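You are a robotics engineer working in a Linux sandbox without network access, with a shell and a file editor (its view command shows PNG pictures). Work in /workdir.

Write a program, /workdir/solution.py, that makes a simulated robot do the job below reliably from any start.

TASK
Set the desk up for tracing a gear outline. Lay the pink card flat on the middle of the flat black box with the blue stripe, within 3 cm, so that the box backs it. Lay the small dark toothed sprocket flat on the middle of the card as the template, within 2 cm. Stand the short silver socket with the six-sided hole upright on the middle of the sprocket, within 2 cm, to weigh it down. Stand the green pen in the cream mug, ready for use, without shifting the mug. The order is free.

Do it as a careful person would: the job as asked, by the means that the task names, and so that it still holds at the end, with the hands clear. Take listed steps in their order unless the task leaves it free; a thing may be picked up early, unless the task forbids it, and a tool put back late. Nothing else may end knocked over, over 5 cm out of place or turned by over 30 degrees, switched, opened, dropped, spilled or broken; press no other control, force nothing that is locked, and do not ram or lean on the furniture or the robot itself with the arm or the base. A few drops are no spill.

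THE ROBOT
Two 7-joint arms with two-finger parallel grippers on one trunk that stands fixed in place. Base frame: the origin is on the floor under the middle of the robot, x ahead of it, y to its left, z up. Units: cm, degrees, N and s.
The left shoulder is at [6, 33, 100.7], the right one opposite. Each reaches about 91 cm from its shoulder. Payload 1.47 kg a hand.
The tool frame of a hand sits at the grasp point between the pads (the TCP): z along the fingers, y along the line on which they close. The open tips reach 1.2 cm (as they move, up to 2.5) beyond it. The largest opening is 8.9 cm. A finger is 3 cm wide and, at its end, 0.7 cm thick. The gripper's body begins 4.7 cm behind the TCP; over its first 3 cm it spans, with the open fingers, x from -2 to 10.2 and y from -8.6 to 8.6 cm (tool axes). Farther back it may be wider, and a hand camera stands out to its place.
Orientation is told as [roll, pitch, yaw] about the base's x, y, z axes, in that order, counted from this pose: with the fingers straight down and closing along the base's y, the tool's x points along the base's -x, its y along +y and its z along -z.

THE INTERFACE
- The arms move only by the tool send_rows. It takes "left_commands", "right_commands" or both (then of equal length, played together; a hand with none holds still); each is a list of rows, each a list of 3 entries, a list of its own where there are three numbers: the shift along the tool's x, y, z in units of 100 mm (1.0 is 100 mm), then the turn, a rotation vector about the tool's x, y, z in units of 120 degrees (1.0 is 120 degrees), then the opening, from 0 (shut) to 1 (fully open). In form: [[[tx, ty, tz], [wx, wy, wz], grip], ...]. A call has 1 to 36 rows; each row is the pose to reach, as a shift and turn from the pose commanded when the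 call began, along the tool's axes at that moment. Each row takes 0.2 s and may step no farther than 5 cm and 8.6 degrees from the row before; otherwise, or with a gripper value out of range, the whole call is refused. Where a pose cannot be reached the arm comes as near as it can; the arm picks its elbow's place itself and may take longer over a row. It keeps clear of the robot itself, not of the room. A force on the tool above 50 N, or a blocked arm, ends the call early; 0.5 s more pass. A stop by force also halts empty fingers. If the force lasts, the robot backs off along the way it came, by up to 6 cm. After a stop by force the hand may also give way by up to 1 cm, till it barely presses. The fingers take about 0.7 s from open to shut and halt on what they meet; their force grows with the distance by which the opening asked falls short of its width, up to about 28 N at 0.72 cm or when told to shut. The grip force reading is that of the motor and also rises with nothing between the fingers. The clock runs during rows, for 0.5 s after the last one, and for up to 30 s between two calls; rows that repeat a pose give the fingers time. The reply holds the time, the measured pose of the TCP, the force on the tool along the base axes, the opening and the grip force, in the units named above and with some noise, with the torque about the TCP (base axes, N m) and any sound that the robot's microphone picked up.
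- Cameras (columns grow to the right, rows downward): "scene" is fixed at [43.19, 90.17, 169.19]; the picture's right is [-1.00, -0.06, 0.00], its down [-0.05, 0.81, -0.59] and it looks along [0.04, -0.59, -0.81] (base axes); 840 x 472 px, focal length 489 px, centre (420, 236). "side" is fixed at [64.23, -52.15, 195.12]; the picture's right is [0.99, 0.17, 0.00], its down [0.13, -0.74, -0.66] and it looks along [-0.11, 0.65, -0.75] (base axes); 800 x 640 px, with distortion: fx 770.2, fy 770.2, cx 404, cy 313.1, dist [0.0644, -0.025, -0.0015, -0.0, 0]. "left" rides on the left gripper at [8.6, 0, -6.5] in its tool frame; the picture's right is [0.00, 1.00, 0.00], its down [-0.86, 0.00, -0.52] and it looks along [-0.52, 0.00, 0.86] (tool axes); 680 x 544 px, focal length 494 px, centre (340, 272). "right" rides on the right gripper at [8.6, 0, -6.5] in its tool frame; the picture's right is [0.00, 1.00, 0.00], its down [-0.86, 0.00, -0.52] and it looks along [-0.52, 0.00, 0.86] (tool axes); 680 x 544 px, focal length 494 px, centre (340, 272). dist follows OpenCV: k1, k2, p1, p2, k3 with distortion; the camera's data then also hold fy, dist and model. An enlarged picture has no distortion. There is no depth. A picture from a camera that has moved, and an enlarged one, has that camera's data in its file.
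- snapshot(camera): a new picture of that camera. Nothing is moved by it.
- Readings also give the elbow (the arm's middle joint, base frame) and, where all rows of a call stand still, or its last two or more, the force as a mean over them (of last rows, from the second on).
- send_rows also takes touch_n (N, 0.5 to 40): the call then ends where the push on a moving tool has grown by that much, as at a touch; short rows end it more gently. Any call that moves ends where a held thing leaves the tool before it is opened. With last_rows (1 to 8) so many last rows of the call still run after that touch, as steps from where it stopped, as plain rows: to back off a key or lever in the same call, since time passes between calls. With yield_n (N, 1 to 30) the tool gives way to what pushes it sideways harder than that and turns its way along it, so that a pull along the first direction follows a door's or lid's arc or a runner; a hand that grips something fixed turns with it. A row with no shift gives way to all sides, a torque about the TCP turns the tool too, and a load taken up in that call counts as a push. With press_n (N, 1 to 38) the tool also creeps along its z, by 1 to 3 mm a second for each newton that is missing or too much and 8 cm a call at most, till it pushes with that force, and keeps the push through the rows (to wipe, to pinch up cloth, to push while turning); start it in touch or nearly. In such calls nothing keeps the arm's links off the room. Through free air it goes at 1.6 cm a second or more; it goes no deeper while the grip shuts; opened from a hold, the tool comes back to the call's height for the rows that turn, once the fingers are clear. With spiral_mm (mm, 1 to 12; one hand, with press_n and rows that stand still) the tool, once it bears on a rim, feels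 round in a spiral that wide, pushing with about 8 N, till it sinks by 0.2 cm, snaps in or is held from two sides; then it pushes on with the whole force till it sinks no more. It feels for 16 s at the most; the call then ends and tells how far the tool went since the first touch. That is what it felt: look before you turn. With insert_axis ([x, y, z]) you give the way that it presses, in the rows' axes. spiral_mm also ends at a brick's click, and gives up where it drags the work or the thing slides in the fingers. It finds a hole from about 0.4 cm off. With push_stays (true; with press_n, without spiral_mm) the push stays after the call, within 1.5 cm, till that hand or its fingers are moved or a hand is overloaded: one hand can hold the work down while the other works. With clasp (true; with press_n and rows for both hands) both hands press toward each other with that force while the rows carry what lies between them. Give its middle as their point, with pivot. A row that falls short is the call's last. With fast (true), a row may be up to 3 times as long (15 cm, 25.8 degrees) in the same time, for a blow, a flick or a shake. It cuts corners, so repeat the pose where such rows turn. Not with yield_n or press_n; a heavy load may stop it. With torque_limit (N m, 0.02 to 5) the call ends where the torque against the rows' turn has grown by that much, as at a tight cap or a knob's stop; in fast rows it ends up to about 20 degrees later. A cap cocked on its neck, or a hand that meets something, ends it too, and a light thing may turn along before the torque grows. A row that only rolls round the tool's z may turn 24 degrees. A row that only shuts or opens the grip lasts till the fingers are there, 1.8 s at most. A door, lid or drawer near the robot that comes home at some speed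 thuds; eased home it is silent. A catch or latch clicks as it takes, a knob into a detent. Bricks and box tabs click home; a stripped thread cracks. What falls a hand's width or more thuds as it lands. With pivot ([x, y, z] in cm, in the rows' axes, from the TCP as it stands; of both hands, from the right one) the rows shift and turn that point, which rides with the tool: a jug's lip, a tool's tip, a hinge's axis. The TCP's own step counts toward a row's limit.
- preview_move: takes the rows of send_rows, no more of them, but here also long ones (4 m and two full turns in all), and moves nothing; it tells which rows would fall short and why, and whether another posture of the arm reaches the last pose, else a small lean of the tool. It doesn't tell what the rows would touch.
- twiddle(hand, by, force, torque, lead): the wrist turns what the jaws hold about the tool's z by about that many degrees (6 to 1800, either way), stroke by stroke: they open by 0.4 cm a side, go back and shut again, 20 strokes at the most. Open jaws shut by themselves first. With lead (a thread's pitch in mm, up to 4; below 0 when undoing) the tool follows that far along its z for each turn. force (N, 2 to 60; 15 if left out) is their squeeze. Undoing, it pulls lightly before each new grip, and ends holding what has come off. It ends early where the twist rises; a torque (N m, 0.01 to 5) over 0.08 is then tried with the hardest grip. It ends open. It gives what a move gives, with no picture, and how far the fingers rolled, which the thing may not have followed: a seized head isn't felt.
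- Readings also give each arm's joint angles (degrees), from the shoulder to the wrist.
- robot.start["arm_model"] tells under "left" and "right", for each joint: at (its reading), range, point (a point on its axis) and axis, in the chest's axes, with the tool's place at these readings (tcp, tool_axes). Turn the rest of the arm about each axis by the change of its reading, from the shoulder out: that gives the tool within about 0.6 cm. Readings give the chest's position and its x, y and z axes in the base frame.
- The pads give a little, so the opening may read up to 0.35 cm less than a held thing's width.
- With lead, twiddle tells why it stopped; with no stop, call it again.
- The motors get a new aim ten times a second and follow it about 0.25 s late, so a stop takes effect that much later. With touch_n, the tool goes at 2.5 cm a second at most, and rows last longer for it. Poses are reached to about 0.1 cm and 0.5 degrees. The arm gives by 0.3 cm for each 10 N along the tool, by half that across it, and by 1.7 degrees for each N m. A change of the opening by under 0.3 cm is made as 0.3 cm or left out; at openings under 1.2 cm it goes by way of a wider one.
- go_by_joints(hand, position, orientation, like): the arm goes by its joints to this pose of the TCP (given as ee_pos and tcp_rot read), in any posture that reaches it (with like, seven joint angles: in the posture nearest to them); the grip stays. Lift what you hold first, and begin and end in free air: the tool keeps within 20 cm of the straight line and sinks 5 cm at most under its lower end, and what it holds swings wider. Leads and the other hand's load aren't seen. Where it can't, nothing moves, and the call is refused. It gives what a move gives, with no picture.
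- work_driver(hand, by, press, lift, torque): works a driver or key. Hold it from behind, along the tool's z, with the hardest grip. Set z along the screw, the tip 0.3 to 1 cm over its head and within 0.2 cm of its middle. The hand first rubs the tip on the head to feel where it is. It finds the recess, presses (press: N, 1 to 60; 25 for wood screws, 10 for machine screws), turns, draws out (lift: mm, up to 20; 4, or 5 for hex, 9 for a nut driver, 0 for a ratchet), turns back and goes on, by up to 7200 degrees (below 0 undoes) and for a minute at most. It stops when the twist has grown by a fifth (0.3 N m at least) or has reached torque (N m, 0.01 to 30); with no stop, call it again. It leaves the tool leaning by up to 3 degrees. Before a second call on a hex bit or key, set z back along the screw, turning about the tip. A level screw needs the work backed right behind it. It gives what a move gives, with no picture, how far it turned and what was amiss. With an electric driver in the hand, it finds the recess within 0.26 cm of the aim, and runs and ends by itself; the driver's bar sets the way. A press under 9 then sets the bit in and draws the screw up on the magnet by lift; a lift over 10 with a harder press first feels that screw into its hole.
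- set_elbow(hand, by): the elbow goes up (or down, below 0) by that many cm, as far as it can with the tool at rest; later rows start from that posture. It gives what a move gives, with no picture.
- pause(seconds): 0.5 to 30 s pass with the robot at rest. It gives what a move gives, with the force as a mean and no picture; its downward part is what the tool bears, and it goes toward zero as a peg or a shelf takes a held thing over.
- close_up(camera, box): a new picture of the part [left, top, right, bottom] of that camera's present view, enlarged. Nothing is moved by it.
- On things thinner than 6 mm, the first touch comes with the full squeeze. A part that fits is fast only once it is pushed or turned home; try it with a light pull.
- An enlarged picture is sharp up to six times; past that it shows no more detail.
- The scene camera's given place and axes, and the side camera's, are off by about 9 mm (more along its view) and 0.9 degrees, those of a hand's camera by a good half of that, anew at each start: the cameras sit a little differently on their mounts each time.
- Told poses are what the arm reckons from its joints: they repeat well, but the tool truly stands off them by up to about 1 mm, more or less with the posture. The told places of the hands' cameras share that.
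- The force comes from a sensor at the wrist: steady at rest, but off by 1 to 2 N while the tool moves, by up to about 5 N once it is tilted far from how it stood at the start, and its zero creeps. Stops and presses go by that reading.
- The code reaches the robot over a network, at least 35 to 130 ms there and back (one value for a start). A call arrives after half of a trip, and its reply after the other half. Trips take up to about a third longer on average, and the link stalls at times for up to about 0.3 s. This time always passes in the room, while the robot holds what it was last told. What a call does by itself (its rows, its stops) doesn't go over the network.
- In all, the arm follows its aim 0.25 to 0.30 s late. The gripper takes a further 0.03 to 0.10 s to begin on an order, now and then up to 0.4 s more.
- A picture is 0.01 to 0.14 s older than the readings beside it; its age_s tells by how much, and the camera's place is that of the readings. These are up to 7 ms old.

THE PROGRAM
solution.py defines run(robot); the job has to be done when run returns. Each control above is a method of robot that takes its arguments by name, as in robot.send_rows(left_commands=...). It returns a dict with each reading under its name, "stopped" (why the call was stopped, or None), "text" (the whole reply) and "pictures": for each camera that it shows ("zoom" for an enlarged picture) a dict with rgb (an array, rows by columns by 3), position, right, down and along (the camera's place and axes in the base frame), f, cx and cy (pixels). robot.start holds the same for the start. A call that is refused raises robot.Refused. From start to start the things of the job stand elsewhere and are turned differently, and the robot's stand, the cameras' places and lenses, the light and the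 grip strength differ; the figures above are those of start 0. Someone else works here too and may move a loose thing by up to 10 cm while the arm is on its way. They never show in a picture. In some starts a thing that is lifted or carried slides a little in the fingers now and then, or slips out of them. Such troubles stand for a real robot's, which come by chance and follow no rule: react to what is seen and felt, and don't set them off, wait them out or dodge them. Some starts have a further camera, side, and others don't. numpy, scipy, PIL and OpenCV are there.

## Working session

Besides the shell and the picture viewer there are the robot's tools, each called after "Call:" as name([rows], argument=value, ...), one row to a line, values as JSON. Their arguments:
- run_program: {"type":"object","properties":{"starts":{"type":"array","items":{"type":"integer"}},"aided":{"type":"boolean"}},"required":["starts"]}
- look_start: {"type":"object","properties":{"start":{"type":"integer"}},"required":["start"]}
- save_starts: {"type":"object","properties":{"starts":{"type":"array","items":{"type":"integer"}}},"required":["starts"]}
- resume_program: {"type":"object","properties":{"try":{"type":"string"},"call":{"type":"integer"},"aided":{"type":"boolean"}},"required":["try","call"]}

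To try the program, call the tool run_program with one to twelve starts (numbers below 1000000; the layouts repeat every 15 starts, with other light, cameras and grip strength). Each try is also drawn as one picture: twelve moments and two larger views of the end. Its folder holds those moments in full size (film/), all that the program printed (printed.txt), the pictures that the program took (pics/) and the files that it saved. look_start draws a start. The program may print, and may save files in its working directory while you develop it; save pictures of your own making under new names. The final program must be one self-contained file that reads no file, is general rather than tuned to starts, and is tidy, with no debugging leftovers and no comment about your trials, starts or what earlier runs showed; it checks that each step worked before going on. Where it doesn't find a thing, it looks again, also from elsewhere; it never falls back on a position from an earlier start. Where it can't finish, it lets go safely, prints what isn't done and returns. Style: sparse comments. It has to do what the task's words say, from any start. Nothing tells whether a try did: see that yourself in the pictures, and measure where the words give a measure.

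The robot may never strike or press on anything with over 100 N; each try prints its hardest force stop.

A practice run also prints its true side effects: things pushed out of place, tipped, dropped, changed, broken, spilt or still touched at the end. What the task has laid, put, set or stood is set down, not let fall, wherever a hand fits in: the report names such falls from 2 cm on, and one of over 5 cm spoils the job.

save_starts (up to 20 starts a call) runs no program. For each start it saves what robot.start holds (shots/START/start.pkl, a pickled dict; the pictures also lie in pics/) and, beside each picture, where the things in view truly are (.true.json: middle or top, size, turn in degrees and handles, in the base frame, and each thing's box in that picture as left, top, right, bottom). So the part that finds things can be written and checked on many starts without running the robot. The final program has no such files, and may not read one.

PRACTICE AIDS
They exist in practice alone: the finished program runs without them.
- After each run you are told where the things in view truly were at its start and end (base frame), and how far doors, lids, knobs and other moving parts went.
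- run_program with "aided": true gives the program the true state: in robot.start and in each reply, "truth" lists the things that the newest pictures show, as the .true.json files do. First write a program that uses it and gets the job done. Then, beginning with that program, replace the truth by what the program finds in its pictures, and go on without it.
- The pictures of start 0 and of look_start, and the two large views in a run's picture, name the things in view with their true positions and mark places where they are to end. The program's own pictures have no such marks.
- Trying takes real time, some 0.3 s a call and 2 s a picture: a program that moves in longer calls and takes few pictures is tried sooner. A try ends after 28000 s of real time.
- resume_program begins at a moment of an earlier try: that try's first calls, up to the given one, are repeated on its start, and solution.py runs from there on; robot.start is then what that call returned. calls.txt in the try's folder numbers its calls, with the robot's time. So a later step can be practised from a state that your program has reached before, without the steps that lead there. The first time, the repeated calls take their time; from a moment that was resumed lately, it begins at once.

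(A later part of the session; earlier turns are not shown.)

```bash
cd /workdir && cat src/50_look.py src/55_slide.py
```

```text
# ---------------------------------------------------------------- looking

# For the left hand, mirrored for the right: the camera's place, the heading and the slant of its view.
FIRST_VIEWS = (((40, 6, 128), 145, 0), ((58, 12, 138), 170, -8), ((56, 42, 138), 195, -8), ((41, 52, 130), 200, 0))


def view_pose(eye, heading, slant):
    tool = aim(heading, slant - CAMERA_SLANT)
    return np.asarray(eye, float) - tool @ CAMERA_MOUNT, tool


class Lookout:
    """Keeps the room's model up to date with the hand cameras."""

    def __init__(self, robot):
        self.robot, self.room = robot, Room()
        readings = dict(robot.start)
        self.arms = left, right = [Arm(robot, side, readings, self.room) for side in ("left", "right")]
        left.other, right.other = right, left
        self.things = self.room.things
        self.last_seen = {}
        self.fallen, self.once_lost = set(), set()
        self.misses = []
        self.calibration = None
        self.desk_tones = {}
        self.overview = [self.photograph(arm, robot.start) for arm in self.arms if arm.side in robot.start["pictures"]]

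    def best(self, approaches, arms=None):
        """The arm and the approach that cost least, or None."""
        found = [(arm, ranked[0]) for arm in arms or self.arms for ranked in [arm.rank(approaches)] if ranked]
        return min(found, key=lambda pair: pair[1].cost + 2 * pair[0].parked, default=None)

    def photograph(self, arm, reply=None):
        data = (reply or self.robot.snapshot(camera=arm.side))["pictures"][arm.side]
        picture = Picture(data, arm.side, arm.pose, arm.opening, self.desk_tones.get(arm.side), arm.load)
        self.desk_tones[arm.side] = picture.desk_tone
        if self.calibration:
            picture.set_mount(self.calibration.mount(arm.side))
            picture.mask_hand(0.25)
        return picture

    def survey(self, shift):
        """Look the desk over with both hands, from places moved by the shift, and feel its height."""
        pictures = list(self.overview)
        for arm in self.arms[::-1]:
            for eye, heading, slant in FIRST_VIEWS:
                pose = view_pose((eye + shift) * [1, arm.sign, 1], heading * arm.sign, slant)
                for approach in arm.rank([Approach([pose], arm.opening)])[:1]:
                    arm.go(approach)
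                    pictures.append(self.photograph(arm))
        calibration = Calibration(pictures)
        self._model(pictures, calibration.level)
        calibration.pin_level(self._feel_desk())
        self._model(pictures, calibration.level)
        self.calibration = calibration

    def _model(self, pictures, level):
        self.room.level, self.room.heights = level, None
        for picture in pictures:
            picture.mask_hand(0.25)
        measure_desk(self.room, pictures)
        self.things.clear()
        for name in ("box", "mug", "card", "pen", "sprocket", "socket"):
            found = [thing for picture in pictures for thing in [detect(picture, self.room, [name])] if thing]
            if found:
                self.note(max(found, key=lambda thing: merit(thing.score, thing.in_view)))
        map_clutter(self.room, pictures)

    def free_spots(self, near, skip=(), room_needed=7.0):
        """Places on the bare desk, those near the given one and with room around them first."""
        room = self.room
        grid = np.meshgrid(np.arange(room.front + 8, room.back - 8, 2.0), np.arange(*room.ends, 2.0), room.level)
        spots = np.stack(grid, -1).reshape(-1, 3)
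        free = room.distance(spots + Z * 0.5, ("desk", *skip))
        cost = norm(spots[:, :2] - near[:2]) - 3 * np.minimum(free, 11.0)
        return [spots[i] for i in np.argsort(cost) if free[i] > room_needed]

    def _feel_desk(self):
        for spot in self.free_spots(np.array([45.0, 15.0]), room_needed=4.5)[:200:10]:
            downs = [(spot + Z * tip_reach(3.6), aim(heading)) for heading in range(0, 360, 30)]
            found = self.best([Approach([raised(down, 7), raised(down, 1.5), down], 3.6, ("", "desk")) for down in downs])
            if found:
                arm, approach = found
                arm.go(approach)
                arm.move(raised(approach.poses[-1], 2.5), opening=3.6)
                touched = arm.feel(raised(approach.poses[-1], -2.5), stride=0.25)
                level = arm.pose[0][2] - tip_reach(3.6)
                arm.move(approach.poses[0])
                if touched:
                    return level
        raise Setback("the desk's top was not felt")

    def note(self, thing):
        self.things[thing.name] = self.last_seen[thing.name] = thing
        return thing

    def sight(self, picture, name, least_seen=0.6):
        """Note the thing if the picture shows it. One that was once lost may have tumbled over."""
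        kinds = [kind for kind in SEARCH if kind.endswith(name)] if name in self.once_lost else [name]
        thing = picture and detect(picture, self.room, kinds, least_seen, self.last_seen.get(name))
        return thing and self.note(thing)

    def watch(self, arm, name, least_seen=0.5):
        """The thing as the hand's camera shows it once it lies still; None, and forgotten, if it is not in view."""
        before = self.things.get(name)
        for _ in range(5):
            seen = self.sight(self.photograph(arm), name, least_seen)
            if not seen and not before or seen and before and apart(seen.foot, before.foot) < 0.5:
                break
            before = seen
            self.robot.pause(seconds=0.6)
        if not seen and name in self.things:
            place = self.things.pop(name).foot
            if any(apart(place, missed) < 1.5 for missed in self.misses):
                arm.shunned.append(arm.joints)
            self.misses.append(place)
        return seen

    def view(self, point, distance=30.0):
        """A picture of the point from about that far, taken as nearly from above as an arm manages."""
        busy = [arm for arm in self.arms if arm.held]
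        load = busy[0].load if busy else None
        for slants in ((0, -12, 12), (-25, 25, -38, -50)):
            views = []
            for slant, heading in itertools.product(slants, range(0, 360, 30)):
                eye = point - distance * aim(heading, slant)[:, 2]
                views.append(Approach([view_pose(eye, heading, slant)], FULL_OPENING, (), load, abs(slant) / 15))
            found = self.best(views, busy)
            if found:
                arm, approach = found
                arm.go(approach)
                if not busy:
                    arm.set_opening(FULL_OPENING)
                return self.photograph(arm)
        return None

    def search(self, name):
        """Look for a thing where it was last seen, then all over the desk."""
        room = self.room
        self.things.pop(name, None)
        places = [np.array([x, y, room.level]) for x in (room.front + 14, room.back - 16)
                  for y in np.arange(room.ends[0] + 14, room.ends[1], 24.0)]
        last = self.last_seen[name].foot if name in self.last_seen else np.array([room.front + 25, 15, room.level])
        for place in [last] + sorted(places, key=lambda place: apart(place, last)):
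            picture = self.view(place, 36.0)
            if self.sight(picture, name):
                map_clutter(room, [picture])
                return self.things[name]
        self.once_lost.add(name)
        raise Setback(f"the {name} was not found")

    def find(self, name):
        return self.things.get(name) or self.search(name)


# ---------------------------------------------------------------- sliding

HOVER = 10.0
FLAT_OPENING = 3.6
SLIDING_PRESS = 7.0


def tips_on(point, heading, lean, opening):
    """The tool pose whose fingertips come down on the point's level, with the point between their lowest parts."""
    tool, side = aim(heading, lean), 1.0 if lean >= 0 else -1.0
    corner = point - side * along(heading) * np.interp(abs(lean), [0, 12, 45], [1.5, 0.6, 0.0])
    return corner - tool @ [1.5 * side, 0, tip_reach(opening)], tool


def moved_with(pose, before, after):
    """The tool pose that keeps its place on a thing that went from before to after."""
    spin = turn(Z, after.yaw - before.yaw)
    return after.foot + spin @ (pose[0] - before.foot), spin @ pose[1]


def stage(thing, goal, longest):
    """The level step from the thing towards the goal, that long at the most."""
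    return (goal - thing.foot) * [1, 1, 0] * min(1.0, longest / max(apart(thing.foot, goal), 0.1))


class Slider(Lookout):
    """Moves low things by pressing on them with both fingertips."""

    def __init__(self, robot):
        super().__init__(robot)
        self.snags = []

    def beneath(self, point):
        return ("desk", *(name for name in STACK if name in self.things and self.things[name].covers(point)))

    def slide_route(self, thing, goal):
        """Places for the thing's middle on a clear way to the goal, or None."""
        def clear(a, b, margin):
            steps = np.linspace(a, b, 2 + int(apart(a, b)))[:, None] - start + thing.outline() + Z * 0.3
            gaps = self.room.distance(steps, ("desk", thing.name)).min(1)
            return gaps.min() > min(margin, gaps[0 if a is start else -1] - 0.1)

        start = thing.foot
        if clear(start, goal, 1.2):
            return [goal]
        corners = [np.array([x, y, goal[2]]) for x in np.arange(goal[0] + 2, start[0] + 8, 3.0)
                   for y in np.arange(min(goal[1], start[1]) - 18, max(goal[1], start[1]) + 18, 3.0)]
        corners.sort(key=lambda corner: apart(start, corner) + apart(corner, goal))
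        return next(([corner, goal] for corner in corners
                     if apart(start, corner) > 3 and clear(start, corner, 1.2) and clear(corner, goal, 2.2)), None)

    def slides(self, thing, goal, inset=0.0):
        """Ways to press on the thing, that far beyond its middle, and draw it one stage towards the goal."""
        touches, approaches = (thing.name, *self.beneath(thing.foot)), []
        course = along(bearing(goal - thing.foot))
        snagged = sum(max(0.0, course @ tried) ** 2 for place, tried in self.snags if apart(place, thing.foot) < 3)
        spins, leans = ((90, 270), (0,)) if thing.name == "pen" else (range(0, 360, 15), (0, -15, -30))
        for spin, lean in itertools.product(spins, leans):
            steps = np.outer(np.linspace(0, 1, 6), stage(thing, goal, 13.0 if lean else 24.0))
            poses = [tips_on(thing.top + inset * X + step, thing.yaw + spin, lean, FLAT_OPENING) for step in steps]
            askew = 0.0 if thing.name in ROUND else abs(wrap(spin + 90, 180))
            approaches.append(Approach([backed(poses[0], HOVER), *poses, backed(poses[-1], HOVER)], FLAT_OPENING,
                                       touches, cost=askew / 30 + abs(lean) / 4 + 15 * snagged))
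        return approaches

    def confirm(self, arm, thing, within):
        seen = self.watch(arm, thing.name)
        if not seen or apart(seen.foot, thing.foot) > within:
            raise Setback(f"the {thing.name} is no longer where it was")
        return seen

    def slide(self, arm, approach, thing):
        name = thing.name
        arm.go(approach)
        arm.set_opening(FLAT_OPENING)
        seen = self.confirm(arm, thing, 1.0)
        first = moved_with(approach.poses[1], thing, replace(seen, yaw=thing.yaw))
        arm.move(raised(first, 0.8))
        if not arm.feel(raised(first, -0.6), stride=0.2):
            raise Setback(f"the {name} was not felt")
        if name != "pen" and bare_share(self.photograph(arm), seen) > 0.17:
            self.leave(arm, seen)
            raise Setback(f"the {name} is not under the fingers")
        goal = thing.foot + approach.poses[-2][0] - approach.poses[1][0]
        end = arm.commanded[0] + stage(seen, goal, 50.0), first[1]
        rows = [(*arm.commanded, arm.grip)] * 4 + arm.rows([end], 0.8)
        stopped = arm.play(rows + rows[-1:] * 2, press_n=SLIDING_PRESS)
        meant = (arm.pose[0] - first[0]) * [1, 1, 0]
        after = self.leave(arm, replace(seen, foot=seen.foot + meant))
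        if after and apart(after.foot, seen.foot) < 0.5 * norm(meant) - 0.5:
            self.snags.append((after.foot, along(bearing(meant))))
        if stopped:
            raise Setback(f"the {name}'s slide was stopped: {stopped}")

    def leave(self, arm, thing):
        """Lift the fingers off a thing that should now lie so; returns how it does lie."""
        self.fallen.discard(thing.name)
        self.note(thing)
        lifted = raised(arm.commanded, 1.0)
        arm.play(arm.rows([lifted], 0.5))
        arm.move(backed(lifted, HOVER - 1))
        return self.watch(arm, thing.name)
```

```bash
cd /workdir && cat src/70_flat.py src/80_job.py; cat off.py; cat t12.py
```

```text
# ---------------------------------------------------------------- flat things

# How far inside the desk's edge a flat thing's middle stays while the rest overhangs.
LEDGE = 0.9
# How far beyond its middle it is pressed, so that the fingers stay over the desk.
INSET = {"card": 1.6, "sprocket": 0.8}
# A long move ends that far short; a short slide does the rest.
SHORT_OF_EDGE = {"card": 2.5, "sprocket": 5.0}


class FlatHandler(Handler):
    """Brings a flat thing over the desk's front edge, takes it there by its faces and lays it down."""

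    def shifts(self, sprocket, goal, leans=(0,)):
        """Ways to take the sprocket by its rim and bring it one stage towards the goal."""
        steps = np.outer(np.linspace(0.1, 1, 10), stage(sprocket, goal, 40.0))
        grasps = [grasp for lean in leans for grasp in self.grasps(sprocket, lean)]
        for grasp in grasps:
            tcp, tool = grasp.poses[-1]
            grasp.poses += [(tcp + step, tool) for step in steps] + [backed((tcp + steps[-1], tool), HOVER)]
        return grasps

    def shift(self, arm, approach, sprocket):
        """The hold on the rim is shallow, so the sprocket only just clears the surface and its joins."""
        seen, grip = self.close_on(arm, approach, sprocket)
        goal = sprocket.foot + approach.poses[-2][0] - approach.poses[2][0]
        end = grip[0] + stage(seen, goal, 50.0), grip[1]
        stopped = arm.play(arm.rows([raised(grip, 0.5)], 0.25)) or arm.play(arm.rows([raised(end, 0.5)], 1.3))
        if not stopped:
            arm.play(arm.rows([raised(end, -0.5)], 0.15), touch_n=2.5)
        arm.release(FULL_OPENING, 3)
        self.leave(arm, replace(seen, foot=seen.foot + (arm.pose[0] - grip[0]) * [1, 1, 0]))
        if stopped:
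            raise Setback(f"the sprocket's shift was stopped: {stopped}")

    def edge_pinches(self, thing):
        """Ways to take the thing by its faces where it overhangs the desk's front edge, and lift it in over the desk."""
        ray = thing.middle - np.outer(np.arange(0, 8, 0.05), X)
        rim = ray[thing.covers(ray)][-1]
        approaches = []
        for heading, roll in itertools.product(range(-50, 51, 10), (90, -90)):
            depth = min(self.room.front - 0.35 - rim[0] - 1.5 * abs(np.sin(np.radians(heading))), 2.2)
            tool = aim(heading, 90, roll)
            pose = rim + [depth, 0, 0.1] - tool[:, 2] * tip_reach(0), tool
            lift = [(pose[0] + X * inward + Z * up, tool) for inward, up in ((0, 3), (2.5, 5), (4, 8))]
            if depth > 1.1:
                approaches.append(Approach([backed(pose, 6.0), pose, *lift], FLAT_OPENING, (thing.name,),
                                           held_spheres(thing, pose), abs(heading) / 30 + 6 * (2.2 - depth) ** 2))
        return approaches

    def layings(self, thing, grip, foot, yaw):
        """Ways to bring the thing, held in this pose, down at the foot with its far edge first."""
        load, touches, approaches = held_spheres(thing, grip), (thing.name, *self.beneath(foot)), []
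        for spin, share, pitch in itertools.product(np.arange(0, 360, 15.0), (0.0, 0.5), (26, 32, 38)):
            laid = replace(thing, foot=foot, yaw=yaw + spin)
            tcp, tool = moved_with(grip, thing, laid)
            heading, inward = bearing(tool[:, 2]), bearing(foot - tcp - tool[:, 2] * tip_reach(0))
            skew = share * wrap(inward - heading)
            downhill = along(heading + skew)
            tilt = np.degrees(np.arcsin(np.sin(np.radians(pitch)) / np.cos(np.radians(skew))))
            rim = laid.outline()
            hinge, tip = rim[(rim @ downhill).argmax()], turn(np.cross(Z, downhill), tilt)
            # The far edge creeps on a little as the thing is let down.
            pose = hinge + tip @ (tcp - hinge) - 0.8 * along(inward), tip @ tool
            steep = turn(np.cross(Z, along(heading)), 50) @ tool
            askew = 0.0 if thing.name in ROUND else np.interp(abs(wrap(spin, 180)), [0, 30, 55, 90], [0, 2.5, 7, 4])
            cost = askew + (tip @ (foot - hinge))[2] + abs(pitch - 32) / 6
            approaches.append(Approach([(foot - 17 * steep[:, 2], steep), raised(pose, 3.5), pose], FLAT_OPENING,
                                       touches, load, cost))
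        return approaches

    def lay_down(self, arm, poses):
        """Rest the load's far edge, then let its near edge down on the lower finger and draw that away."""
        thing = arm.held[0]
        hover, above, pose = poses
        arm.move(above, stride=2.0)
        if not arm.feel(raised(pose, 0.8), 1.5):
            arm.feel(raised(pose, -0.8), 1.5, 0.15)
        if arm.pose[0][2] > pose[0][2] + 2.5:
            raise Setback(f"the {thing.name} met something on its way down")
        tcp, tool = arm.commanded

        def room_below(opening):
            spheres = carried(np.vstack([finger_spheres(opening), hand_spheres(opening)]), tcp[None], tool[None])
            return self.room.gap(spheres, (thing.name,))[0]

        opening = next((wide for wide in np.arange(FULL_OPENING, 2.0, -0.3) if room_below(wide) > 0.3), 2.0)
        arm.release(opening, 12)
        self.last_seen[thing.name] = replace(thing, foot=hover[0] + 17 * hover[1][:, 2])
        low = tcp - Z * np.clip(room_below(opening) - 0.4, 0.0, 2.0)
        back = along(bearing(tool[:, 2])) * 3.5
        arm.move((low, tool), (low - back, tool), stride=0.5)
        arm.move(backed((low - back, tool), 3.0), hover)
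        self.watch(arm, thing.name)

    def plan_pinch(self, thing, below):
        """The cost, the arm and the pinch from which the thing is best laid on the one below, or None."""
        plans = []
        for arm in self.arms:
            for pinch in arm.rank(self.edge_pinches(thing))[:2]:
                for laying in arm.rank(self.layings(thing, pinch.poses[1], below.top, below.yaw), pinch.joints)[:1]:
                    plans.append((pinch.cost + laying.cost, arm, pinch))
        return min(plans, key=lambda plan: plan[0], default=None)

    def plan_move(self, thing, below, aside):
        """The cost and the next move of bringing the thing to the edge, that far to its side, or None."""
        goal = np.array([self.room.front + LEDGE, thing.foot[1] + aside, thing.foot[2]])
        route = self.slide_route(thing, goal)
        pinch = route and self.plan_pinch(replace(thing, foot=goal), below)
        if not pinch:
            return None
        far = apart(thing.foot, goal) > 9 or abs(aside) > 0
        route[-1] = goal + SHORT_OF_EDGE[thing.name] * X * far
        found = far and thing.name == "sprocket" and self.best(self.shifts(thing, route[0]))
        action = self.shift if found else self.slide
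        found = found or self.best(self.slides(thing, route[0], INSET[thing.name]))
        return found and (pinch[0] + found[1].cost + abs(aside) / 3 + 3 * len(route), action, *found)

    def carry_over(self, arm, pinch, thing):
        name, (_, grip, *lift) = thing.name, pinch.poses
        arm.set_opening(FLAT_OPENING)
        arm.go(pinch)
        if arm.feel(grip, 3.0, 0.4):
            if norm(arm.pose[0] - grip[0]) > 0.5:
                raise Setback(f"the fingers met something on the way to the {name}")
            grip = backed((arm.pose[0], grip[1]), 0.25)
            arm.move(grip)
        arm.shut()
        del self.things[name]
        if not 0.1 < arm.opening < thing.size[2] + 0.3:
            arm.set_opening(FLAT_OPENING)
            raise Setback(f"the fingers did not close on the {name}")
        arm.take(thing, grip)
        arm.move(*lift, stride=1.5)
        self.lay_down(arm, self.bring(arm, BELOW[name], lambda below: self.layings(thing, grip, below.top, below.yaw)))

    def nudge(self, thing, goal):
        found = thing.name == "sprocket" and self.best(self.shifts(thing, goal, LEANS["sprocket"]))
        if found:
            return self.shift(*found, thing)
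        found = self.best(self.slides(thing, goal))
        if not found:
            raise Setback(f"the {thing.name} is out of reach")
        self.slide(*found, thing)

    def lay(self, name, onto):
        below, thing = self.find(onto), self.find(name)
        if self.things["box"].covers(thing.foot):
            return self.nudge(thing, below.top)
        pinch = thing.foot[0] < self.room.front + LEDGE + 0.55 and self.plan_pinch(thing, below)
        plans = [(pinch[0], self.carry_over, *pinch[1:])] if pinch else []
        for aside in (0, 6, -6, 12, -12, 18, -18, 24, -24, 32, -32, 40, -40)[len(plans):]:
            if plans and min(plan[0] for plan in plans) < abs(aside) / 3 + 24:
                break
            plans += filter(None, [self.plan_move(thing, below, aside)])
        if not plans:
            raise Setback(f"there is no way to bring the {name} to the desk's edge")
        _, action, arm, approach = min(plans, key=lambda plan: plan[0])
        action(arm, approach, thing)

# ---------------------------------------------------------------- the job

# How far each middle may lie from the one below it.
TOLERANCE = {"card": 3.0, "sprocket": 2.0, "socket": 2.0}
WORDING = {
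    "survey": "the desk could not be surveyed",
    "pen": "the pen does not stand in the mug",
    "card": "the card does not lie on the middle of the box",
    "sprocket": "the sprocket does not lie on the middle of the card",
    "socket": "the socket does not stand on the middle of the sprocket",
    "check": "the result could not be checked",
}
MOST_TURNS, MOST_SETBACKS = 24, 8


class Job(FlatHandler):
    def __init__(self, robot):
        super().__init__(robot)
        self.checked = False

    def in_place(self, name):
        thing, below = self.things.get(name), self.things.get(BELOW[name])
        if not thing or not below or thing.kind != name or name in self.fallen:
            return False
        # What already carries something is disturbed only if it has to be.
        laden = any(thing.covers(self.things[other].foot) for other in STACK[STACK.index(name) + 1:]
                    if other in self.things)
        return apart(thing.foot, below.foot) < TOLERANCE[name] * (0.92 if laden else 0.75)

    def undone(self):
        if not self.calibration:
            return list(WORDING)[:-1]
        stack = list(itertools.dropwhile(self.in_place, BELOW))
        return ["pen"] * (not self.room.pen_in_mug) + stack or ["check"] * (not self.checked)

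    def hindrance(self, name):
        """The topmost thing that lies on the named one or where it is to go."""
        thing, below = self.things[name], self.things[BELOW[name]]
        places = thing, replace(thing, foot=below.top, yaw=below.yaw)
        others = [self.things[other] for other in ("pen", *STACK[:STACK.index(name):-1]) if other in self.things]
        return next((other for other in others
                     if any(place.covers(np.vstack([other.outline(), other.foot]), 0.3).any() for place in places)), None)

    def advance(self, step, tries):
        """Do the next piece of work towards the step."""
        self.checked = False
        if step == "survey":
            return self.survey(np.array([-2.0, 3.0, 1.0]) * (tries % 3))
        if step == "check":
            return self.check()
        if step == "pen":
            if "pen" not in self.things:
                self.check_pen(self.view(self.find("mug").top))
            return self.room.pen_in_mug or self.stand_pen()
        for name in STACK[:STACK.index(step) + 1]:
            if name not in self.things:
                return self.search(name)
        hindrance = self.hindrance(step)
        if hindrance:
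            return self.set_aside(hindrance)
        return self.stand_socket() if step == "socket" else self.lay(step, BELOW[step])

    def check(self):
        self.check_pen(self.view(self.find("mug").top))
        picture = self.view(self.things["box"].top, 36.0)
        for name in STACK:
            if not self.sight(picture, name):
                self.search(name)
        self.checked = True

    def recover(self):
        """After a setback: empty hands, in free air."""
        for arm in self.arms:
            if arm.held and not arm.held_width:
                self.note_slip(arm)
            arm.withdraw()
            if arm.held:
                self.put_down(arm)

    def note_slip(self, arm):
        thing, grip = arm.held
        arm.shut()
        if arm.opening > 0.12:
            return arm.take(thing, grip)
        tcp, tool = arm.pose
        spot = tcp + tool @ grip[1].T @ (thing.foot - grip[0])
        self.last_seen[thing.name] = replace(thing, foot=np.array([*spot[:2], self.room.level]))
        self.fallen.add(thing.name)
        self.once_lost.add(thing.name)
        arm.release(1.5, 2)

    def put_down(self, arm):
        """Put what the hand holds on a free place nearby."""
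        thing, grip = arm.held
        pinched = abs(grip[1][2, 2]) < 0.3
        for foot in self.free_spots(arm.pose[0], room_needed=thing.size[0] / 2 + 2.5)[:150:6]:
            ways = self.layings(thing, grip, foot, 90.0) if pinched else self.settings(thing, grip, foot)
            for approach in arm.rank(ways)[:1]:
                arm.go(approach)
                return (self.lay_down if pinched else self.set_down)(arm, approach.poses)
        raise Setback(f"there is no place to put the {thing.name} down")

    def let_go(self, arm):
        """The last resort: lower the load where it is, until it rests on something."""
        arm.held_width = 0.0
        arm.feel(raised(arm.pose, self.room.level - arm.pose[0][2]))
        arm.move(raised(arm.pose, 1.3 * abs(arm.pose[1][2, 1])))
        arm.release(min(FULL_OPENING, arm.opening + 2.5))
        arm.move(backed(arm.pose, 8.0), stride=1.5)

    def attempt(self, action, *arguments):
        try:
            action(*arguments)
        except Setback as setback:
            print(f"Setback: {setback}")
            return False
        return True

    def settle(self):
        if not any(self.attempt(self.recover) for _ in range(3)):
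            for arm in self.arms:
                if arm.held:
                    self.attempt(self.let_go, arm)

    def work(self):
        turns, setbacks = Counter(), Counter()
        while True:
            undone = self.undone()
            ready = [step for step in undone if BELOW.get(step) not in undone and (self.calibration or step == "survey")
                     and turns[step] < MOST_TURNS and setbacks[step] < MOST_SETBACKS]
            if not ready:
                break
            step = min(ready, key=lambda step: setbacks[step] // 3)
            if not self.attempt(self.advance, step, turns[step]):
                setbacks[step] += 1
                self.settle()
            turns[step] += 1
        for arm in sorted(self.arms, key=lambda arm: arm.parked):
            self.attempt(arm.park)
        return undone


def run(robot):
    undone = Job(robot).work()
    print("Not done: " + "; ".join(WORDING[step] for step in undone) + "." if undone else "The desk is set up.")
import glob,pickle,numpy as np,data,fake,cv2,time
from scipy.spatial import cKDTree
np.set_printoptions(precision=1,suppress=True,linewidth=200)
S=data.module(*sorted(glob.glob('src/*.py')))
def job(n):
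    d=pickle.load(open(glob.glob(f'runs/01[89]_start{n}/room.pkl')[0],'rb'))
    R=fake.Fake(n,S); R.start['pictures']={}
    J=S.Job(R); r=J.room
    r.level,r.front,r.back,r.ends,r.heights=d['level'],d['front'],d['back'],d['ends'],d['heights']
    for k,(f,y,s) in d['things'].items(): J.note(S.Thing(k,f,y,s))
    for k,(c,y) in data.truth(n).items():
        if k not in J.things: J.note(S.Thing(k,np.array([c[0],c[1],r.level]),y))
    S.map_clutter(r,[])
    for a in J.arms: R.set(a.side,a.resting); a.readings.update(R.st); a.commanded=a.pose
    J.calibration=True
    return J,R
K=3
def px(p): p=np.atleast_2d(p); return np.c_[(75-p[:,1])*K,(100-p[:,0])*K].astype(np.int32)
def draw(J,n=''):
    r=J.room; H=np.zeros((80,150)); q=r.clutter.data[:-1]; q=q[(np.abs(q[:,1])<74)&(q[:,0]<99)]
    np.maximum.at(H,((100-q[:,0]).astype(int),(75-q[:,1]).astype(int)),q[:,2]-82+5)
    im=cv2.resize(cv2.applyColorMap((H*6).astype(np.uint8),cv2.COLORMAP_JET),None,fx=K,fy=K,interpolation=0)
    for t in r.things.values(): cv2.polylines(im,[px(t.outline())],True,(255,255,255))
    cv2.polylines(im,[px(np.array([[r.front,r.ends[0]],[r.front,r.ends[1]],[r.back,r.ends[1]],[r.back,r.ends[0]]]))],True,(128,128,128))
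    cv2.putText(im,str(n),(4,235),0,.6,(255,255,255),2)
    return im
from off import *
import sys
for n in map(int,sys.argv[1:]):
    J,R=job(n)
    pen,mug=J.things['pen'],J.things['mug']
    print(n,'pen',pen.foot,round(pen.yaw),'mug',mug.foot,round(mug.yaw),'box',J.things['box'].foot,round(J.things['box'].yaw), 'gap box',J.things['box'].distance(pen.spheres()[:,:3]))
    for lean in S.LEANS['pen']:
        for arm in J.arms:
            gs=J.grasps(pen,lean)
            tcp,tool=(np.array(p) for p in zip(*gs[0].poses))
            hg=arm.hand_gap(tcp,tool,gs[0].opening,gs[0].touches)
            r=arm.rank(gs)
            ins=arm.rank(J.insertions(pen,gs[0].poses[-1],mug))
            print('  ',lean,arm.side,'handgap',hg,'grasp',[round(a.cost,1) for a in r[:1]],'ins',len(ins),[round(a.cost,1) for a in ins[:2]])
```

```bash
cd /workdir && cat src/30_camera.py src/40_find.py
```

```text
# ---------------------------------------------------------------- cameras

BEHIND = -1e4


def ramp(values, zero, one):
    return np.clip((values - zero) / (one - zero), 0, 1).astype(np.float32)


def tones(rgb):
    """Log brightness, warmth (red over blue) and greenness of each pixel."""
    red, green, blue = cv2.split(np.log(cv2.GaussianBlur(rgb.astype(np.float32), (0, 0), 0.8) + 3))
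    return cv2.merge([green, red - blue, green - (red + blue) / 2])


class Picture:
    """A hand camera's picture, as maps of colours told apart from the desk's brown."""

    def __init__(self, data, camera, pose, opening, desk_tone=None, load=None):
        self.camera = camera
        self.rgb = np.ascontiguousarray(data["rgb"], np.uint8)
        self.told_eye = np.array(data["position"], float)
        self.told_axes = Rotation.from_matrix(np.array([data["right"], data["down"], data["along"]]).T).as_matrix()
        self.lens = np.array([[data["f"], 0, data["cx"] - 0.5], [0, data["f"], data["cy"] - 0.5], [0, 0, 1]])
        self.pose, self.opening, self.load = pose, opening, load
        self.set_mount(np.zeros(6))
        self.mask_hand(0.7)

        some = tones(self.rgb)[::4, ::4].reshape(-1, 3)
        brown = some[(some[:, 1] > 0.42) & (np.abs(some[:, 2] - 0.1) < 0.1)]
        self.desk_tone = np.median(brown, 0) if len(brown) > 1500 or desk_tone is None else desk_tone

    @property
    @lru_cache(maxsize=1)
    def maps(self):
        light, warm, green = cv2.split(tones(self.rgb) - self.desk_tone)
        cool, blue, pink = ramp(warm, -0.12, -0.26), ramp(warm, -0.9, -1.2), ramp(green, -0.14, -0.26)
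        pink *= ramp(light, -0.8, -0.5) * (1 - blue)
        leafy = ramp(green, 0.09, 0.2)
        dark = np.maximum(cool * ramp(light, -0.1, -0.35), ramp(light, -1.0, -1.3)) * (1 - pink)
        return {
            "light": light, "shade": -light, "cool": cool, "pink": pink, "blue": blue, "green": leafy,
            "plain": ramp(cv2.morphologyEx(light, cv2.MORPH_GRADIENT, np.ones((5, 5))), 0.14, 0.07),
            "silver": ramp(warm, -0.08, -0.2) * ramp(light, -0.65, -0.4) * (1 - blue) * (1 - pink),
            "dark": dark * (1 - blue) * (1 - leafy),
            "black or blue": np.maximum(dark, blue),
            "grey": ramp(warm, -0.15, -0.3) * (1 - blue) * (1 - pink) * (1 - leafy),
            "cream": ramp(warm, -0.05, -0.13) * ramp(warm, -0.55, -0.4) * ramp(light, -0.2, 0.1) * (1 - pink),
            "desk": ramp(np.abs(warm), 0.2, 0.12) * ramp(np.abs(green), 0.09, 0.05) * ramp(light, -1.3, -1.0),
        }

    def mask_hand(self, margin):
        tcp, tool = self.pose
        reach, pad = tip_reach(self.opening), self.opening / 2
        shapes = [np.array(list(itertools.product(
            (-1.5 - margin, 1.5 + margin), (side * (pad - margin), side * (pad + thickness + margin)), (-3.5, end + margin))))
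            for side in (1, -1) for thickness, end in ((0.7, reach), (1.4, reach - 1.0))]
        if self.load is not None:
            corners = np.vstack([np.eye(3), -np.eye(3)])
            shapes.append((self.load[:, None, :3] + corners * (self.load[:, None, 3:] + 0.5)).reshape(-1, 3))
        self.unblocked = np.ones(self.rgb.shape[:2], np.uint8)
        for shape in shapes:
            pixels = self.pixels(tcp + shape @ tool.T)
            pixels = np.clip(pixels[pixels[:, 0] != BEHIND], -5000, 5000)
            if len(pixels) > 2:
                cv2.fillConvexPoly(self.unblocked, cv2.convexHull(pixels.astype(np.int32)), 0)

    def set_mount(self, mount):
        self.eye = self.told_eye + self.told_axes @ mount[:3]
        self.axes = self.told_axes @ turn(mount[3:], 1.0)

    def pixels(self, points):
        seen = (points - self.eye) @ self.axes
        depth = seen[..., 2:]
        return np.where(depth > 1, seen[..., :2] / np.maximum(depth, 1) * self.lens.diagonal()[:2] + self.lens[:2, 2], BEHIND)

    def rays(self, pixels):
        flat = (pixels - self.lens[:2, 2]) / self.lens.diagonal()[:2]
        rays = np.concatenate([flat, np.ones_like(flat[..., :1])], -1) @ self.axes.T
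        return rays / norm(rays)[..., None]

    def on_level(self, pixels, z):
        rays = self.rays(np.asarray(pixels, float))
        return self.eye + rays * (z - self.eye[2]) / np.minimum(rays[..., 2:], -0.02)

    def sample(self, image, points, nearest=False):
        """Values of an image of this picture's size where the points appear; zero outside it."""
        at = self.pixels(points).astype(np.float32).reshape(-1, 2)
        padded = np.pad(at, ((0, -len(at) % 256), (0, 0))).reshape(-1, 256, 2)
        values = cv2.remap(image, padded, None, cv2.INTER_NEAREST if nearest else cv2.INTER_LINEAR)
        return values.reshape(-1, *image.shape[2:])[:len(at)].reshape(*points.shape[:-1], *image.shape[2:])


def closest_points(eyes, rays):
    """For pairs of rays (2, n, 3): the midpoints where they pass each other and their miss in radians."""
    base, normal = eyes[1] - eyes[0], np.cross(*rays)
    reach = [(np.cross(base, ray) * normal).sum(1) / ((normal ** 2).sum(1) + 1e-9) for ray in rays[::-1]]
    middle = (eyes[0] + rays[0] * reach[0][:, None] + eyes[1] + rays[1] * reach[1][:, None]) / 2
    return middle, (base * normal).sum(1) / (norm(normal) + 1e-9) / np.maximum(np.hypot(*reach), 10.0)


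class Calibration:
    """How each hand camera truly sits on its mount, and the desk's height, from features seen twice."""

    def __init__(self, pictures):
        self.pictures = pictures
        features = [self._features(picture) for picture in pictures]
        matches = []
        for i, j in itertools.combinations(range(len(pictures)), 2):
            (at, codes, bare), (other_at, other_codes, other_bare) = features[i], features[j]
            if min(len(at), len(other_at)) > 2 and norm(pictures[i].eye - pictures[j].eye) > 6:
                matches += [((i, j), (at[best.queryIdx], other_at[best.trainIdx]),
                             bare[best.queryIdx] and other_bare[best.trainIdx])
                            for best, second in cv2.BFMatcher().knnMatch(codes, other_codes, k=2)
                            if best.distance < 0.75 * second.distance]
        if len(matches) < 40:
            raise Setback("too little was seen twice to find the desk")
        owners, pixels, self.bare = (np.array(part) for part in zip(*matches))
        self.owners, self.pixels = owners.T, pixels.transpose(1, 0, 2)
        self.values = np.zeros(12)
        for gate, noise in ((0.04, 0.006), (0.012, 0.002), (0.005, 0.0012)):
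            self._adjust(gate, noise)
        heights = np.sort(self._meet(self.values)[0][self._on_desk(), 2])
        crowd = np.searchsorted(heights, heights + 0.8) - np.searchsorted(heights, heights - 0.8)
        if crowd.max(initial=0) < 8:
            raise Setback("the desk's top was not found")
        self.level = float(np.median(heights[np.abs(heights - heights[crowd.argmax()]) < 1.2]))

    @staticmethod
    def _features(picture):
        """Keypoints, their descriptors and whether each lies on the bare desk."""
        grey = cv2.GaussianBlur(cv2.cvtColor(picture.rgb, cv2.COLOR_RGB2GRAY), (0, 0), 0.8)
        bare = (cv2.blur(picture.maps["desk"], (15, 15)) > 0.85).astype(np.uint8)
        light = cv2.GaussianBlur(picture.maps["light"], (0, 0), 1.5)
        stains = np.clip(128 + 700 * (light - cv2.GaussianBlur(light, (0, 0), 14)), 0, 255).astype(np.uint8)
        at, codes, flags = [], [], []
        for image, flag in ((cv2.createCLAHE(2.0, (4, 4)).apply(grey), False), (stains, True)):
            keys, found = cv2.SIFT_create(900, contrastThreshold=0.015).detectAndCompute(
                image, picture.unblocked * (bare == flag))
            if keys:
                at += [key.pt for key in keys]
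                codes += list(found)
                flags += [flag] * len(keys)
        return np.array(at) - 0.25, np.array(codes), flags

    def mount(self, side):
        return self.values[:6] if side == "left" else self.values[6:]

    def _meet(self, values):
        eyes, rays = np.empty((2, *self.owners.shape, 3))
        for i, picture in enumerate(self.pictures):
            picture.set_mount(values[:6] if picture.camera == "left" else values[6:])
            mine = self.owners == i
            eyes[mine], rays[mine] = picture.eye, picture.rays(self.pixels[mine])
        return closest_points(eyes, rays)

    def _on_desk(self):
        points, miss = self._meet(self.values)
        return self.bare & (np.abs(miss) < 0.005) & (points[:, 2] > 50)

    def _adjust(self, gate, noise, flat=None, level=0.0):
        kept = np.abs(self._meet(self.values)[1]) < gate
        spread = np.tile([0.4, 0.4, 0.6, 0.5, 0.5, 0.5], 2)

        def misfits(values):
            points, miss = self._meet(values)
            off = [] if flat is None else (points[flat, 2] - level) / 0.3
            return np.concatenate([np.arcsinh(2 * np.concatenate([miss[kept] / noise, off])) / 2, 2 * values / spread])

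        self.values = optimize.least_squares(misfits, self.values).x
        self._meet(self.values)

    def pin_level(self, level):
        """Refine the mounts with the desk's height as it was felt."""
        flat = self._on_desk() & (np.abs(self._meet(self.values)[0][:, 2] - self.level) < 1.5)
        self._adjust(0.005, 0.0012, flat, level)
        self.level = level


# ---------------------------------------------------------------- finding things

@dataclass
class Cue:
    """Pairs of points on a thing, between which one of the named maps should fall by its step."""
    steps: dict
    inner: np.ndarray
    outer: np.ndarray
    weight: float = 1.0
    may_be_covered: bool = False
    patchy: bool = False


def across(points, normals, widths):
    return tuple(np.concatenate([points + sign * width * normals for width in widths]) for sign in (-1, 1))


def circle(radius, z, count=24):
    normals = along(np.arange(count) * 360.0 / count)
    return normals * radius + Z * z, normals


def rectangle(length, width, z, counts):
    points, normals = [], []
    for sign in (1, -1):
        for normal, run, out, span, count in ((Y, X, width, length, counts[0]), (X, Y, length, width, counts[1])):
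            points += [sign * normal * out / 2 + run * t * span + Z * z for t in np.linspace(-0.44, 0.44, count)]
            normals += [sign * normal] * count
    return np.array(points), np.array(normals)


def barrel(xs, angles, radius):
    """Points round a lying socket's axis, at these angles from straight up."""
    return np.array([[x, radius * side, 2.1 + radius * up] for x in xs for up, side, _ in along(np.array(angles))])


def cues(kind, eye=None, coarse=False):
    """What a thing looks like. With the eye in its own frame, its outline follows the sides in view."""
    length, width, height = SIZES[kind]

    def outline(points, normals):
        if eye is None:
            return points, normals
        return np.where((((eye - points) * normals).sum(1) > 0)[:, None], points * [1, 1, 0], points), normals

    if kind == "card":
        return [Cue({"pink": 1}, *across(*rectangle(length, width, height, (6, 6)), [1.0] if coarse else [0.15, 0.6]))]
    if kind == "box":
        slant = np.array([1.0, 0.457, 0.0]) / np.hypot(1, 0.457)
        spine = np.array([[-2.1 - 0.457 * y, y, height] for y in (-6.0, -5.3, -4.6, 0.0, 4.6, 5.3, 6.0)])
        stripe = across(np.vstack([spine + 1.68 * slant, spine - 1.68 * slant]), np.repeat([slant, -slant], 7, 0),
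                        [1.0] if coarse else [0.2, 0.6])
        sides = across(*outline(*rectangle(length, width, height, (8, 8))), [2.5] if coarse else [0.2, 0.8])
        return [Cue({"dark": 1, "black or blue": 1}, *sides, weight=2.0), Cue({"blue": 1}, *stripe, may_be_covered=True)]
    if kind == "pen":
        def flanks(xs):
            spine = np.array([[x, 0, 0.5] for x in xs])
            return (np.vstack([spine, spine] if coarse else [spine + Y * 0.25, spine - Y * 0.25]),
                    np.vstack([spine + Y * 1.1, spine - Y * 1.1]))
        ends = np.array([[end + way * gap, 0, 0.85]
                         for gap in (-0.2, -0.7, 0.2, 0.7) for end, way in ((1.9, 1), (-6.1, -1))])
        return [Cue({"green": 1}, *flanks([-5.4, -4.2, -3, -2, -0.4, 1.2]), weight=2.0),
                Cue({"green": 1}, ends[:4], ends[4:]), Cue({"dark": 1}, *flanks([2.6, 3.6, 4.6]))]
    if kind == "sprocket":
        steel, teeth = {"grey": 1, "shade": 0.4}, np.arange(13) * 360.0 / 13
        disc = Cue(steel, circle(2.5, height, 13)[0], circle(4.2, height / 2, 13)[0])
        notches = [np.vstack([along(angles) * radius for radius in radii]) + Z * height / 2 for angles, radii in
                   ((teeth, (3.1, 3.4)), (teeth + 180 / 13, (3.2, 3.45)))]
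        return [disc] if coarse else [disc, Cue(steel, *notches, weight=2.0)]
    # The socket mirrors the room where it faces up, and the desk elsewhere.
    mirror = {"grey": 1, "cool": 1, "silver": 1, "light": 0.5}
    if kind == "lying socket":
        view = 0.0 if eye is None else bearing([eye[2] - 2.1, eye[1]])
        band, xs = view / 2 + np.linspace(-24, 24, 7), np.linspace(-1.4, 1.4, 4)
        ends = [Cue(mirror, *(barrel([side * x], band, 2.05) for x in ((1.2, 2.5) if coarse else (1.6, 1.95))))
                for side in (1, -1)]
        flanks = [Cue(mirror, barrel(xs, [view / 2 + side * 24] * 2, 2.05),
                      barrel(xs, [view + side * 58, view + side * 90], 2.6)) for side in (1, -1)]
        return ends + flanks + [Cue({"silver": 1}, barrel(xs, band, 2.05), circle(4.0, 2.1, 28)[0], weight=3.0)]
    if kind in ("socket", "upturned socket"):
        flats = along(np.arange(6) * 60.0 + 30)
        spots = np.vstack([flats * 1.39 + np.cross(Z, flats) * t + Z * height for t in (-0.4, 0, 0.4)])
        top = Cue(mirror, *(circle(radius, height, 16)[0] for radius in ((1.7, 2.7) if coarse else (1.85, 2.35))))
        hole = Cue({"light": 0.2, "shade": 0.3, "blue": 0.5}, *across(spots, -np.tile(flats, (3, 1)), [0.17]), patchy=True)
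        plain = Cue({"plain": 1}, *(circle(radius, height, 16)[0] for radius in (1.45, 2.08)))
        return [top] if coarse else [top, hole if kind == "socket" else plain]
    rim, normals = circle(3.73, height)
    gap = 0.7 if coarse else 0.5
    return [Cue({"light": 0.25}, np.vstack([rim, rim]), np.vstack([rim + gap * normals, rim - gap * normals])),
            Cue({"cream": 1}, rim, circle(7.5, height)[0], weight=0.5)]


# Key colour, its distance from the middle at most, grid, yaw period, yaw step, least score.
SEARCH = {
    "box": ("blue", 8.0, 1.5, 360.0, 10.0, 0.72),
    "card": ("pink", 4.0, 1.0, 180.0, 12.0, 0.76),
    "pen": ("green", 1.0, 0.4, 360.0, 6.0, 0.76),
    "sprocket": ("grey", 1.5, 0.6, 360.0 / 13, None, 0.75),
    "socket": ("cool", 1.5, 0.4, 60.0, None, 0.8),
    "upturned socket": ("cool", 1.5, 0.4, 0.0, None, 0.8),
    "lying socket": ("cool", 1.5, 0.5, 180.0, 30.0, 0.86),
    "mug": ("cream", 4.5, 0.35, 0.0, None, 0.66),
}


def rate(picture, marks, feet, yaws):
    """For each pose: how well the cues hold where they can be seen, and the share that can be seen."""
    east, north = along(yaws)[:, None], along(yaws + 90)[:, None]
    total, seen, weights = 0.0, 0.0, sum(cue.weight for cue in marks)
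    for cue in marks:
        local = np.vstack([cue.inner, cue.outer])
        points = feet[:, None] + local[:, :1] * east + local[:, 1:2] * north + local[:, 2:] * Z
        layers = [picture.unblocked.astype(np.float32)] + [picture.maps[key] / step for key, step in cue.steps.items()]
        inner, outer = np.split(picture.sample(cv2.merge(layers), points), 2, 1)
        visible = np.minimum(inner[..., 0], outer[..., 0]) > 0.99
        falls = np.clip((inner - outer)[..., 1:], -0.5, 1)
        if cue.may_be_covered:
            falls[picture.sample(picture.maps["pink"], points[:, :len(cue.inner)]) > 0.5] = 0.8
        if cue.patchy:
            falls = falls.max(-1, keepdims=True)
        total = total + cue.weight / weights * (falls * visible[..., None]).mean(1).max(-1)
        seen = seen + cue.weight / weights * visible.mean(1)
    return total / np.maximum(seen, 0.05), seen


def merit(score, seen):
    return score * seen + 0.35 * (1 - seen)


def refine(picture, thing, span):
    """The best-fitting pose near the given one."""
    period, stride = SEARCH[thing.kind][3:5]
    swing = stride or period / 2
    steps = np.linspace(-1, 1, 7)
    while span > 0.08:
        moves = np.array(list(itertools.product(steps, steps, steps if period else [0.0])))
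        feet, yaws = thing.foot + moves * [span, span, 0], thing.yaw + moves[:, 2] * swing
        score, seen = rate(picture, cues(thing.kind, thing.local(picture.eye)), feet, yaws)
        worth = merit(score, seen)
        near_best = worth > worth.max() - 0.004
        middle = moves[near_best].mean(0)
        best = np.flatnonzero(near_best)[norm(moves[near_best] - middle).argmin()]
        thing = Thing(thing.kind, feet[best], float(yaws[best]), float(score[best]), float(seen[best]))
        span, swing = span * 0.45, swing * 0.5
    return thing


def support(room, name, points):
    """Height of what the named thing would rest on with its middle at each point."""
    heights = np.full(points.shape[:-1], room.level)
    below = STACK[:STACK.index(name)] if name in STACK else ("box",) * (name == "pen")
    for other in below:
        if other in room.things:
            thing = room.things[other]
            heights = np.where(thing.covers(points), np.maximum(heights, thing.top[2]), heights)
    return heights


def fits(picture, room, kind):
    """The few poses in which a thing of this kind best fits the picture."""
    colour, reach, grid, period, stride, _ = SEARCH[kind]
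    xs, ys = np.arange(room.front - 0.5, room.back, grid), np.arange(*room.ends, grid)
    feet = np.stack([*np.meshgrid(xs, ys), np.zeros((len(ys), len(xs)))], -1)
    feet[..., 2] = support(room, kind.split()[-1], feet)
    tops = feet + Z * SIZES[kind][2]
    keyed = picture.sample(picture.maps[colour] * picture.unblocked, tops) > 0.5
    steep = picture.eye[2] - tops[..., 2] > 0.3 * norm(picture.eye - tops)
    feet = feet[ndimage.maximum_filter(keyed, 2 * int(reach / grid) + 1) & steep]
    if kind != "mug" and "mug" in room.things:
        feet = feet[~room.things["mug"].covers(feet)]
    if not len(feet):
        return
    yaws = np.arange(0, period, stride) if stride else np.zeros(1)
    marks = cues(kind, coarse=True)
    worth = np.hstack([[merit(*rate(picture, marks, some, np.full(len(some), yaw))) for yaw in yaws]
                       for some in np.array_split(feet, 1 + len(feet) // 3000)])
    for _ in range(4):
        turned, spot = np.unravel_index(worth.argmax(), worth.shape)
        if worth[turned, spot] < 0.3:
            return
        thing = refine(picture, Thing(kind, feet[spot], yaws[turned]), max(0.6, 1.6 * grid))
        if thing.name == "socket":
            thing.score -= 0.4 * (1 - thing.in_view) + (0.12 * (1 - streaks(picture, thing)) if kind == "lying socket" else 0)
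        yield thing
        close = norm(feet - feet[spot]) < 3.0
        worth[np.ix_(np.abs(wrap(yaws - yaws[turned], period or 360)) < 40, close)] = -1


def detect(picture, room, kinds, least_seen=0.7, expected=None):
    """A thing of one of these kinds as the picture shows it, or None. A fit where it is expected may be weaker."""
    def credit(thing):
        # Teeth that reach over the card's edge hardly show against the box.
        on_card = thing.kind == "sprocket" and "card" in room.things and room.things["card"].covers(thing.foot, -1.0)
        if not expected or expected.kind != thing.kind:
            return 0.1 * on_card
        # Seen in part, the box looks alike end for end.
        alike = 0.06 * (np.cos(np.radians(thing.yaw - expected.yaw)) - 1) * (thing.kind == "box")
        return 0.12 * (apart(thing.foot, expected.foot) < 1.5) + 0.1 * on_card + alike

    def margin(thing):
        return thing.score + credit(thing) - SEARCH[thing.kind][-1]

    found = [max((thing for thing in fits(picture, room, kind) if margin(thing) > 0 and thing.in_view >= least_seen),
                 key=lambda thing: merit(thing.score, thing.in_view) + credit(thing), default=None) for kind in kinds]
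    thing = max(filter(None, found), key=lambda thing: margin(thing) - credit(thing) / 2, default=None)
    if thing and thing.kind == "mug":
        thing.yaw = handle_bearing(picture, thing)
    if thing and thing.kind == "lying socket":
        thing.yaw = mouth_bearing(picture, thing, expected)
    return thing


def handle_bearing(picture, mug):
    angles = np.arange(0, 360, 5.0)
    spine = mug.foot + np.stack([along(angles) * r + Z * z for r, z in ((5, 8.3), (5.8, 8.3), (6.6, 7.8))], 1)
    aside = along(angles + 90)[:, None] * 1.8
    light, left, right = (picture.sample(picture.maps["light"], spine + side * aside) for side in (0, 1, -1))
    ridge = np.clip(light - left, -0.3, 0.3) + np.clip(light - right, -0.3, 0.3)
    return float(angles[(ridge + picture.sample(picture.maps["cream"], spine)).mean(1).argmax()])


def streaks(picture, socket):
    """How clearly the reflections run along a lying socket's axis, from 0 to 1."""
    eye = socket.local(picture.eye)
    points = barrel(np.linspace(-0.8, 0.8, 5), bearing([eye[2] - 2.1, eye[1]]) / 2 + np.linspace(-33, 33, 7), 2.05)
    light = picture.sample(picture.maps["light"], socket.place(points)).reshape(5, 7)
    lengthwise, crosswise = (np.median(np.abs(np.diff(light, axis=axis))) for axis in (0, 1))
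    return float(ramp(lengthwise / (crosswise + 1e-3), 1.2, 0.7))


def mouth_bearing(picture, socket, expected):
    """Where a lying socket's mouth points: by the hole if an end is in view, else as it was expected."""
    eye = socket.local(picture.eye)
    if abs(eye[0]) - 1.8 < 0.25 * norm(eye):
        return expected.yaw + wrap(socket.yaw - expected.yaw, 180) if expected else socket.yaw
    hole, rim = (socket.place(barrel([1.8 * np.sign(eye[0])], np.arange(60, 301, 20), radius)) for radius in (0.9, 1.8))
    hollow = any(np.median(picture.sample(picture.maps[key], hole) - picture.sample(picture.maps[key], rim)) > step
                 for key, step in (("cool", 0.3), ("shade", 0.2)))
    return socket.yaw + 180 * (hollow != (eye[0] > 0))


def green_within_rim(picture, mug):
    """The area of the mug's mouth, in square cm, that shows green."""
    spots = np.stack(np.meshgrid(*[np.arange(-3.9, 4, 0.1)] * 2, 0.0), -1).reshape(-1, 3)
    green = picture.sample(picture.maps["green"] * picture.unblocked, mug.top + spots[norm(spots) < 3.9])
    return float((green > 0.5).sum() * 0.01)


def bare_share(picture, thing):
    """How much of the place where the thing should lie shows the desk instead."""
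    rim = thing.outline(-0.9) - thing.foot
    points = thing.top + np.vstack([rim * share for share in (1.0, 0.8, 0.6)])
    bare, visible = (picture.sample(image, points, True) for image in (desk_mask(picture), picture.unblocked))
    return bare.sum() / max(visible.sum(), 8)


def desk_mask(picture):
    return (cv2.blur(picture.maps["desk"], (3, 3)) > 0.5).astype(np.uint8) * picture.unblocked


def measure_desk(room, pictures):
    """Set the desk's front edge, back and ends from where the pictures show its top."""
    cell = 0.2
    xs, ys = np.arange(15, 120, cell), np.arange(-90, 95, 1.0)
    plane = np.stack([*np.meshgrid(xs, ys), np.full((len(ys), len(xs)), room.level)], -1)
    tops, fronts = [], []
    for picture in pictures:
        top = ndimage.binary_opening(picture.sample(desk_mask(picture), plane, True), np.ones((3, 11)))
        seen = ndimage.minimum_filter(picture.sample(picture.unblocked, plane, True), (3, 21)) > 0
        tops.append(top)
        first = top.argmax(1)
        rows = top.any(1) & seen[np.arange(len(ys)), first] & (xs[first] < picture.eye[0])
        fronts += list(xs[first[rows]] - cell / 2)
    labels, _ = ndimage.label(np.any(tops, 0))
    if not labels.any() or len(fronts) < 15:
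        raise Setback("the desk's front edge was not found")
    top = labels == np.bincount(labels[labels > 0]).argmax()
    rows = np.flatnonzero(top.sum(1) * cell > 8)
    fronts = np.array(fronts)
    room.front = float(np.median(fronts[fronts < np.percentile(fronts, 25) + 1.5]))
    room.back = float(np.percentile(xs[len(xs) - 1 - top[rows, ::-1].argmax(1)], 80))
    room.ends = (float(ys[rows[0]] - 3), float(ys[rows[-1]] + 3))


def map_clutter(room, pictures):
    """Whatever else stands on the desk: the columns of space through which no picture has seen its top."""
    xs, ys = np.arange(room.front + 1, room.back - 1.5), np.arange(*room.ends)
    plane = np.stack([*np.meshgrid(xs, ys), np.full((len(ys), len(xs)), room.level)], -1)
    if room.heights is None:
        room.heights = np.full(plane.shape[:2], 35)
    for thing in room.things.values():
        room.heights[thing.covers(plane, 2.0 if thing.name == "mug" else 1.2)] = 0
    if "mug" in room.things:
        room.heights[norm(plane - room.things["mug"].place(5.8 * X)) < 3.0] = 0
    for picture in pictures:
        mask = cv2.morphologyEx(desk_mask(picture), cv2.MORPH_CLOSE, np.ones((7, 7), np.uint8)) * picture.unblocked
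        for height in range(room.heights.max()):
            room.heights[(room.heights > height) & (picture.sample(mask, plane + Z * height, True) > 0)] = height
    heights = ndimage.grey_opening(room.heights, (2, 2))
    room.clutter = cKDTree(np.vstack([plane[heights > height] + Z * (height + 0.5) for height in range(35)] + [-100 * Z]))
```

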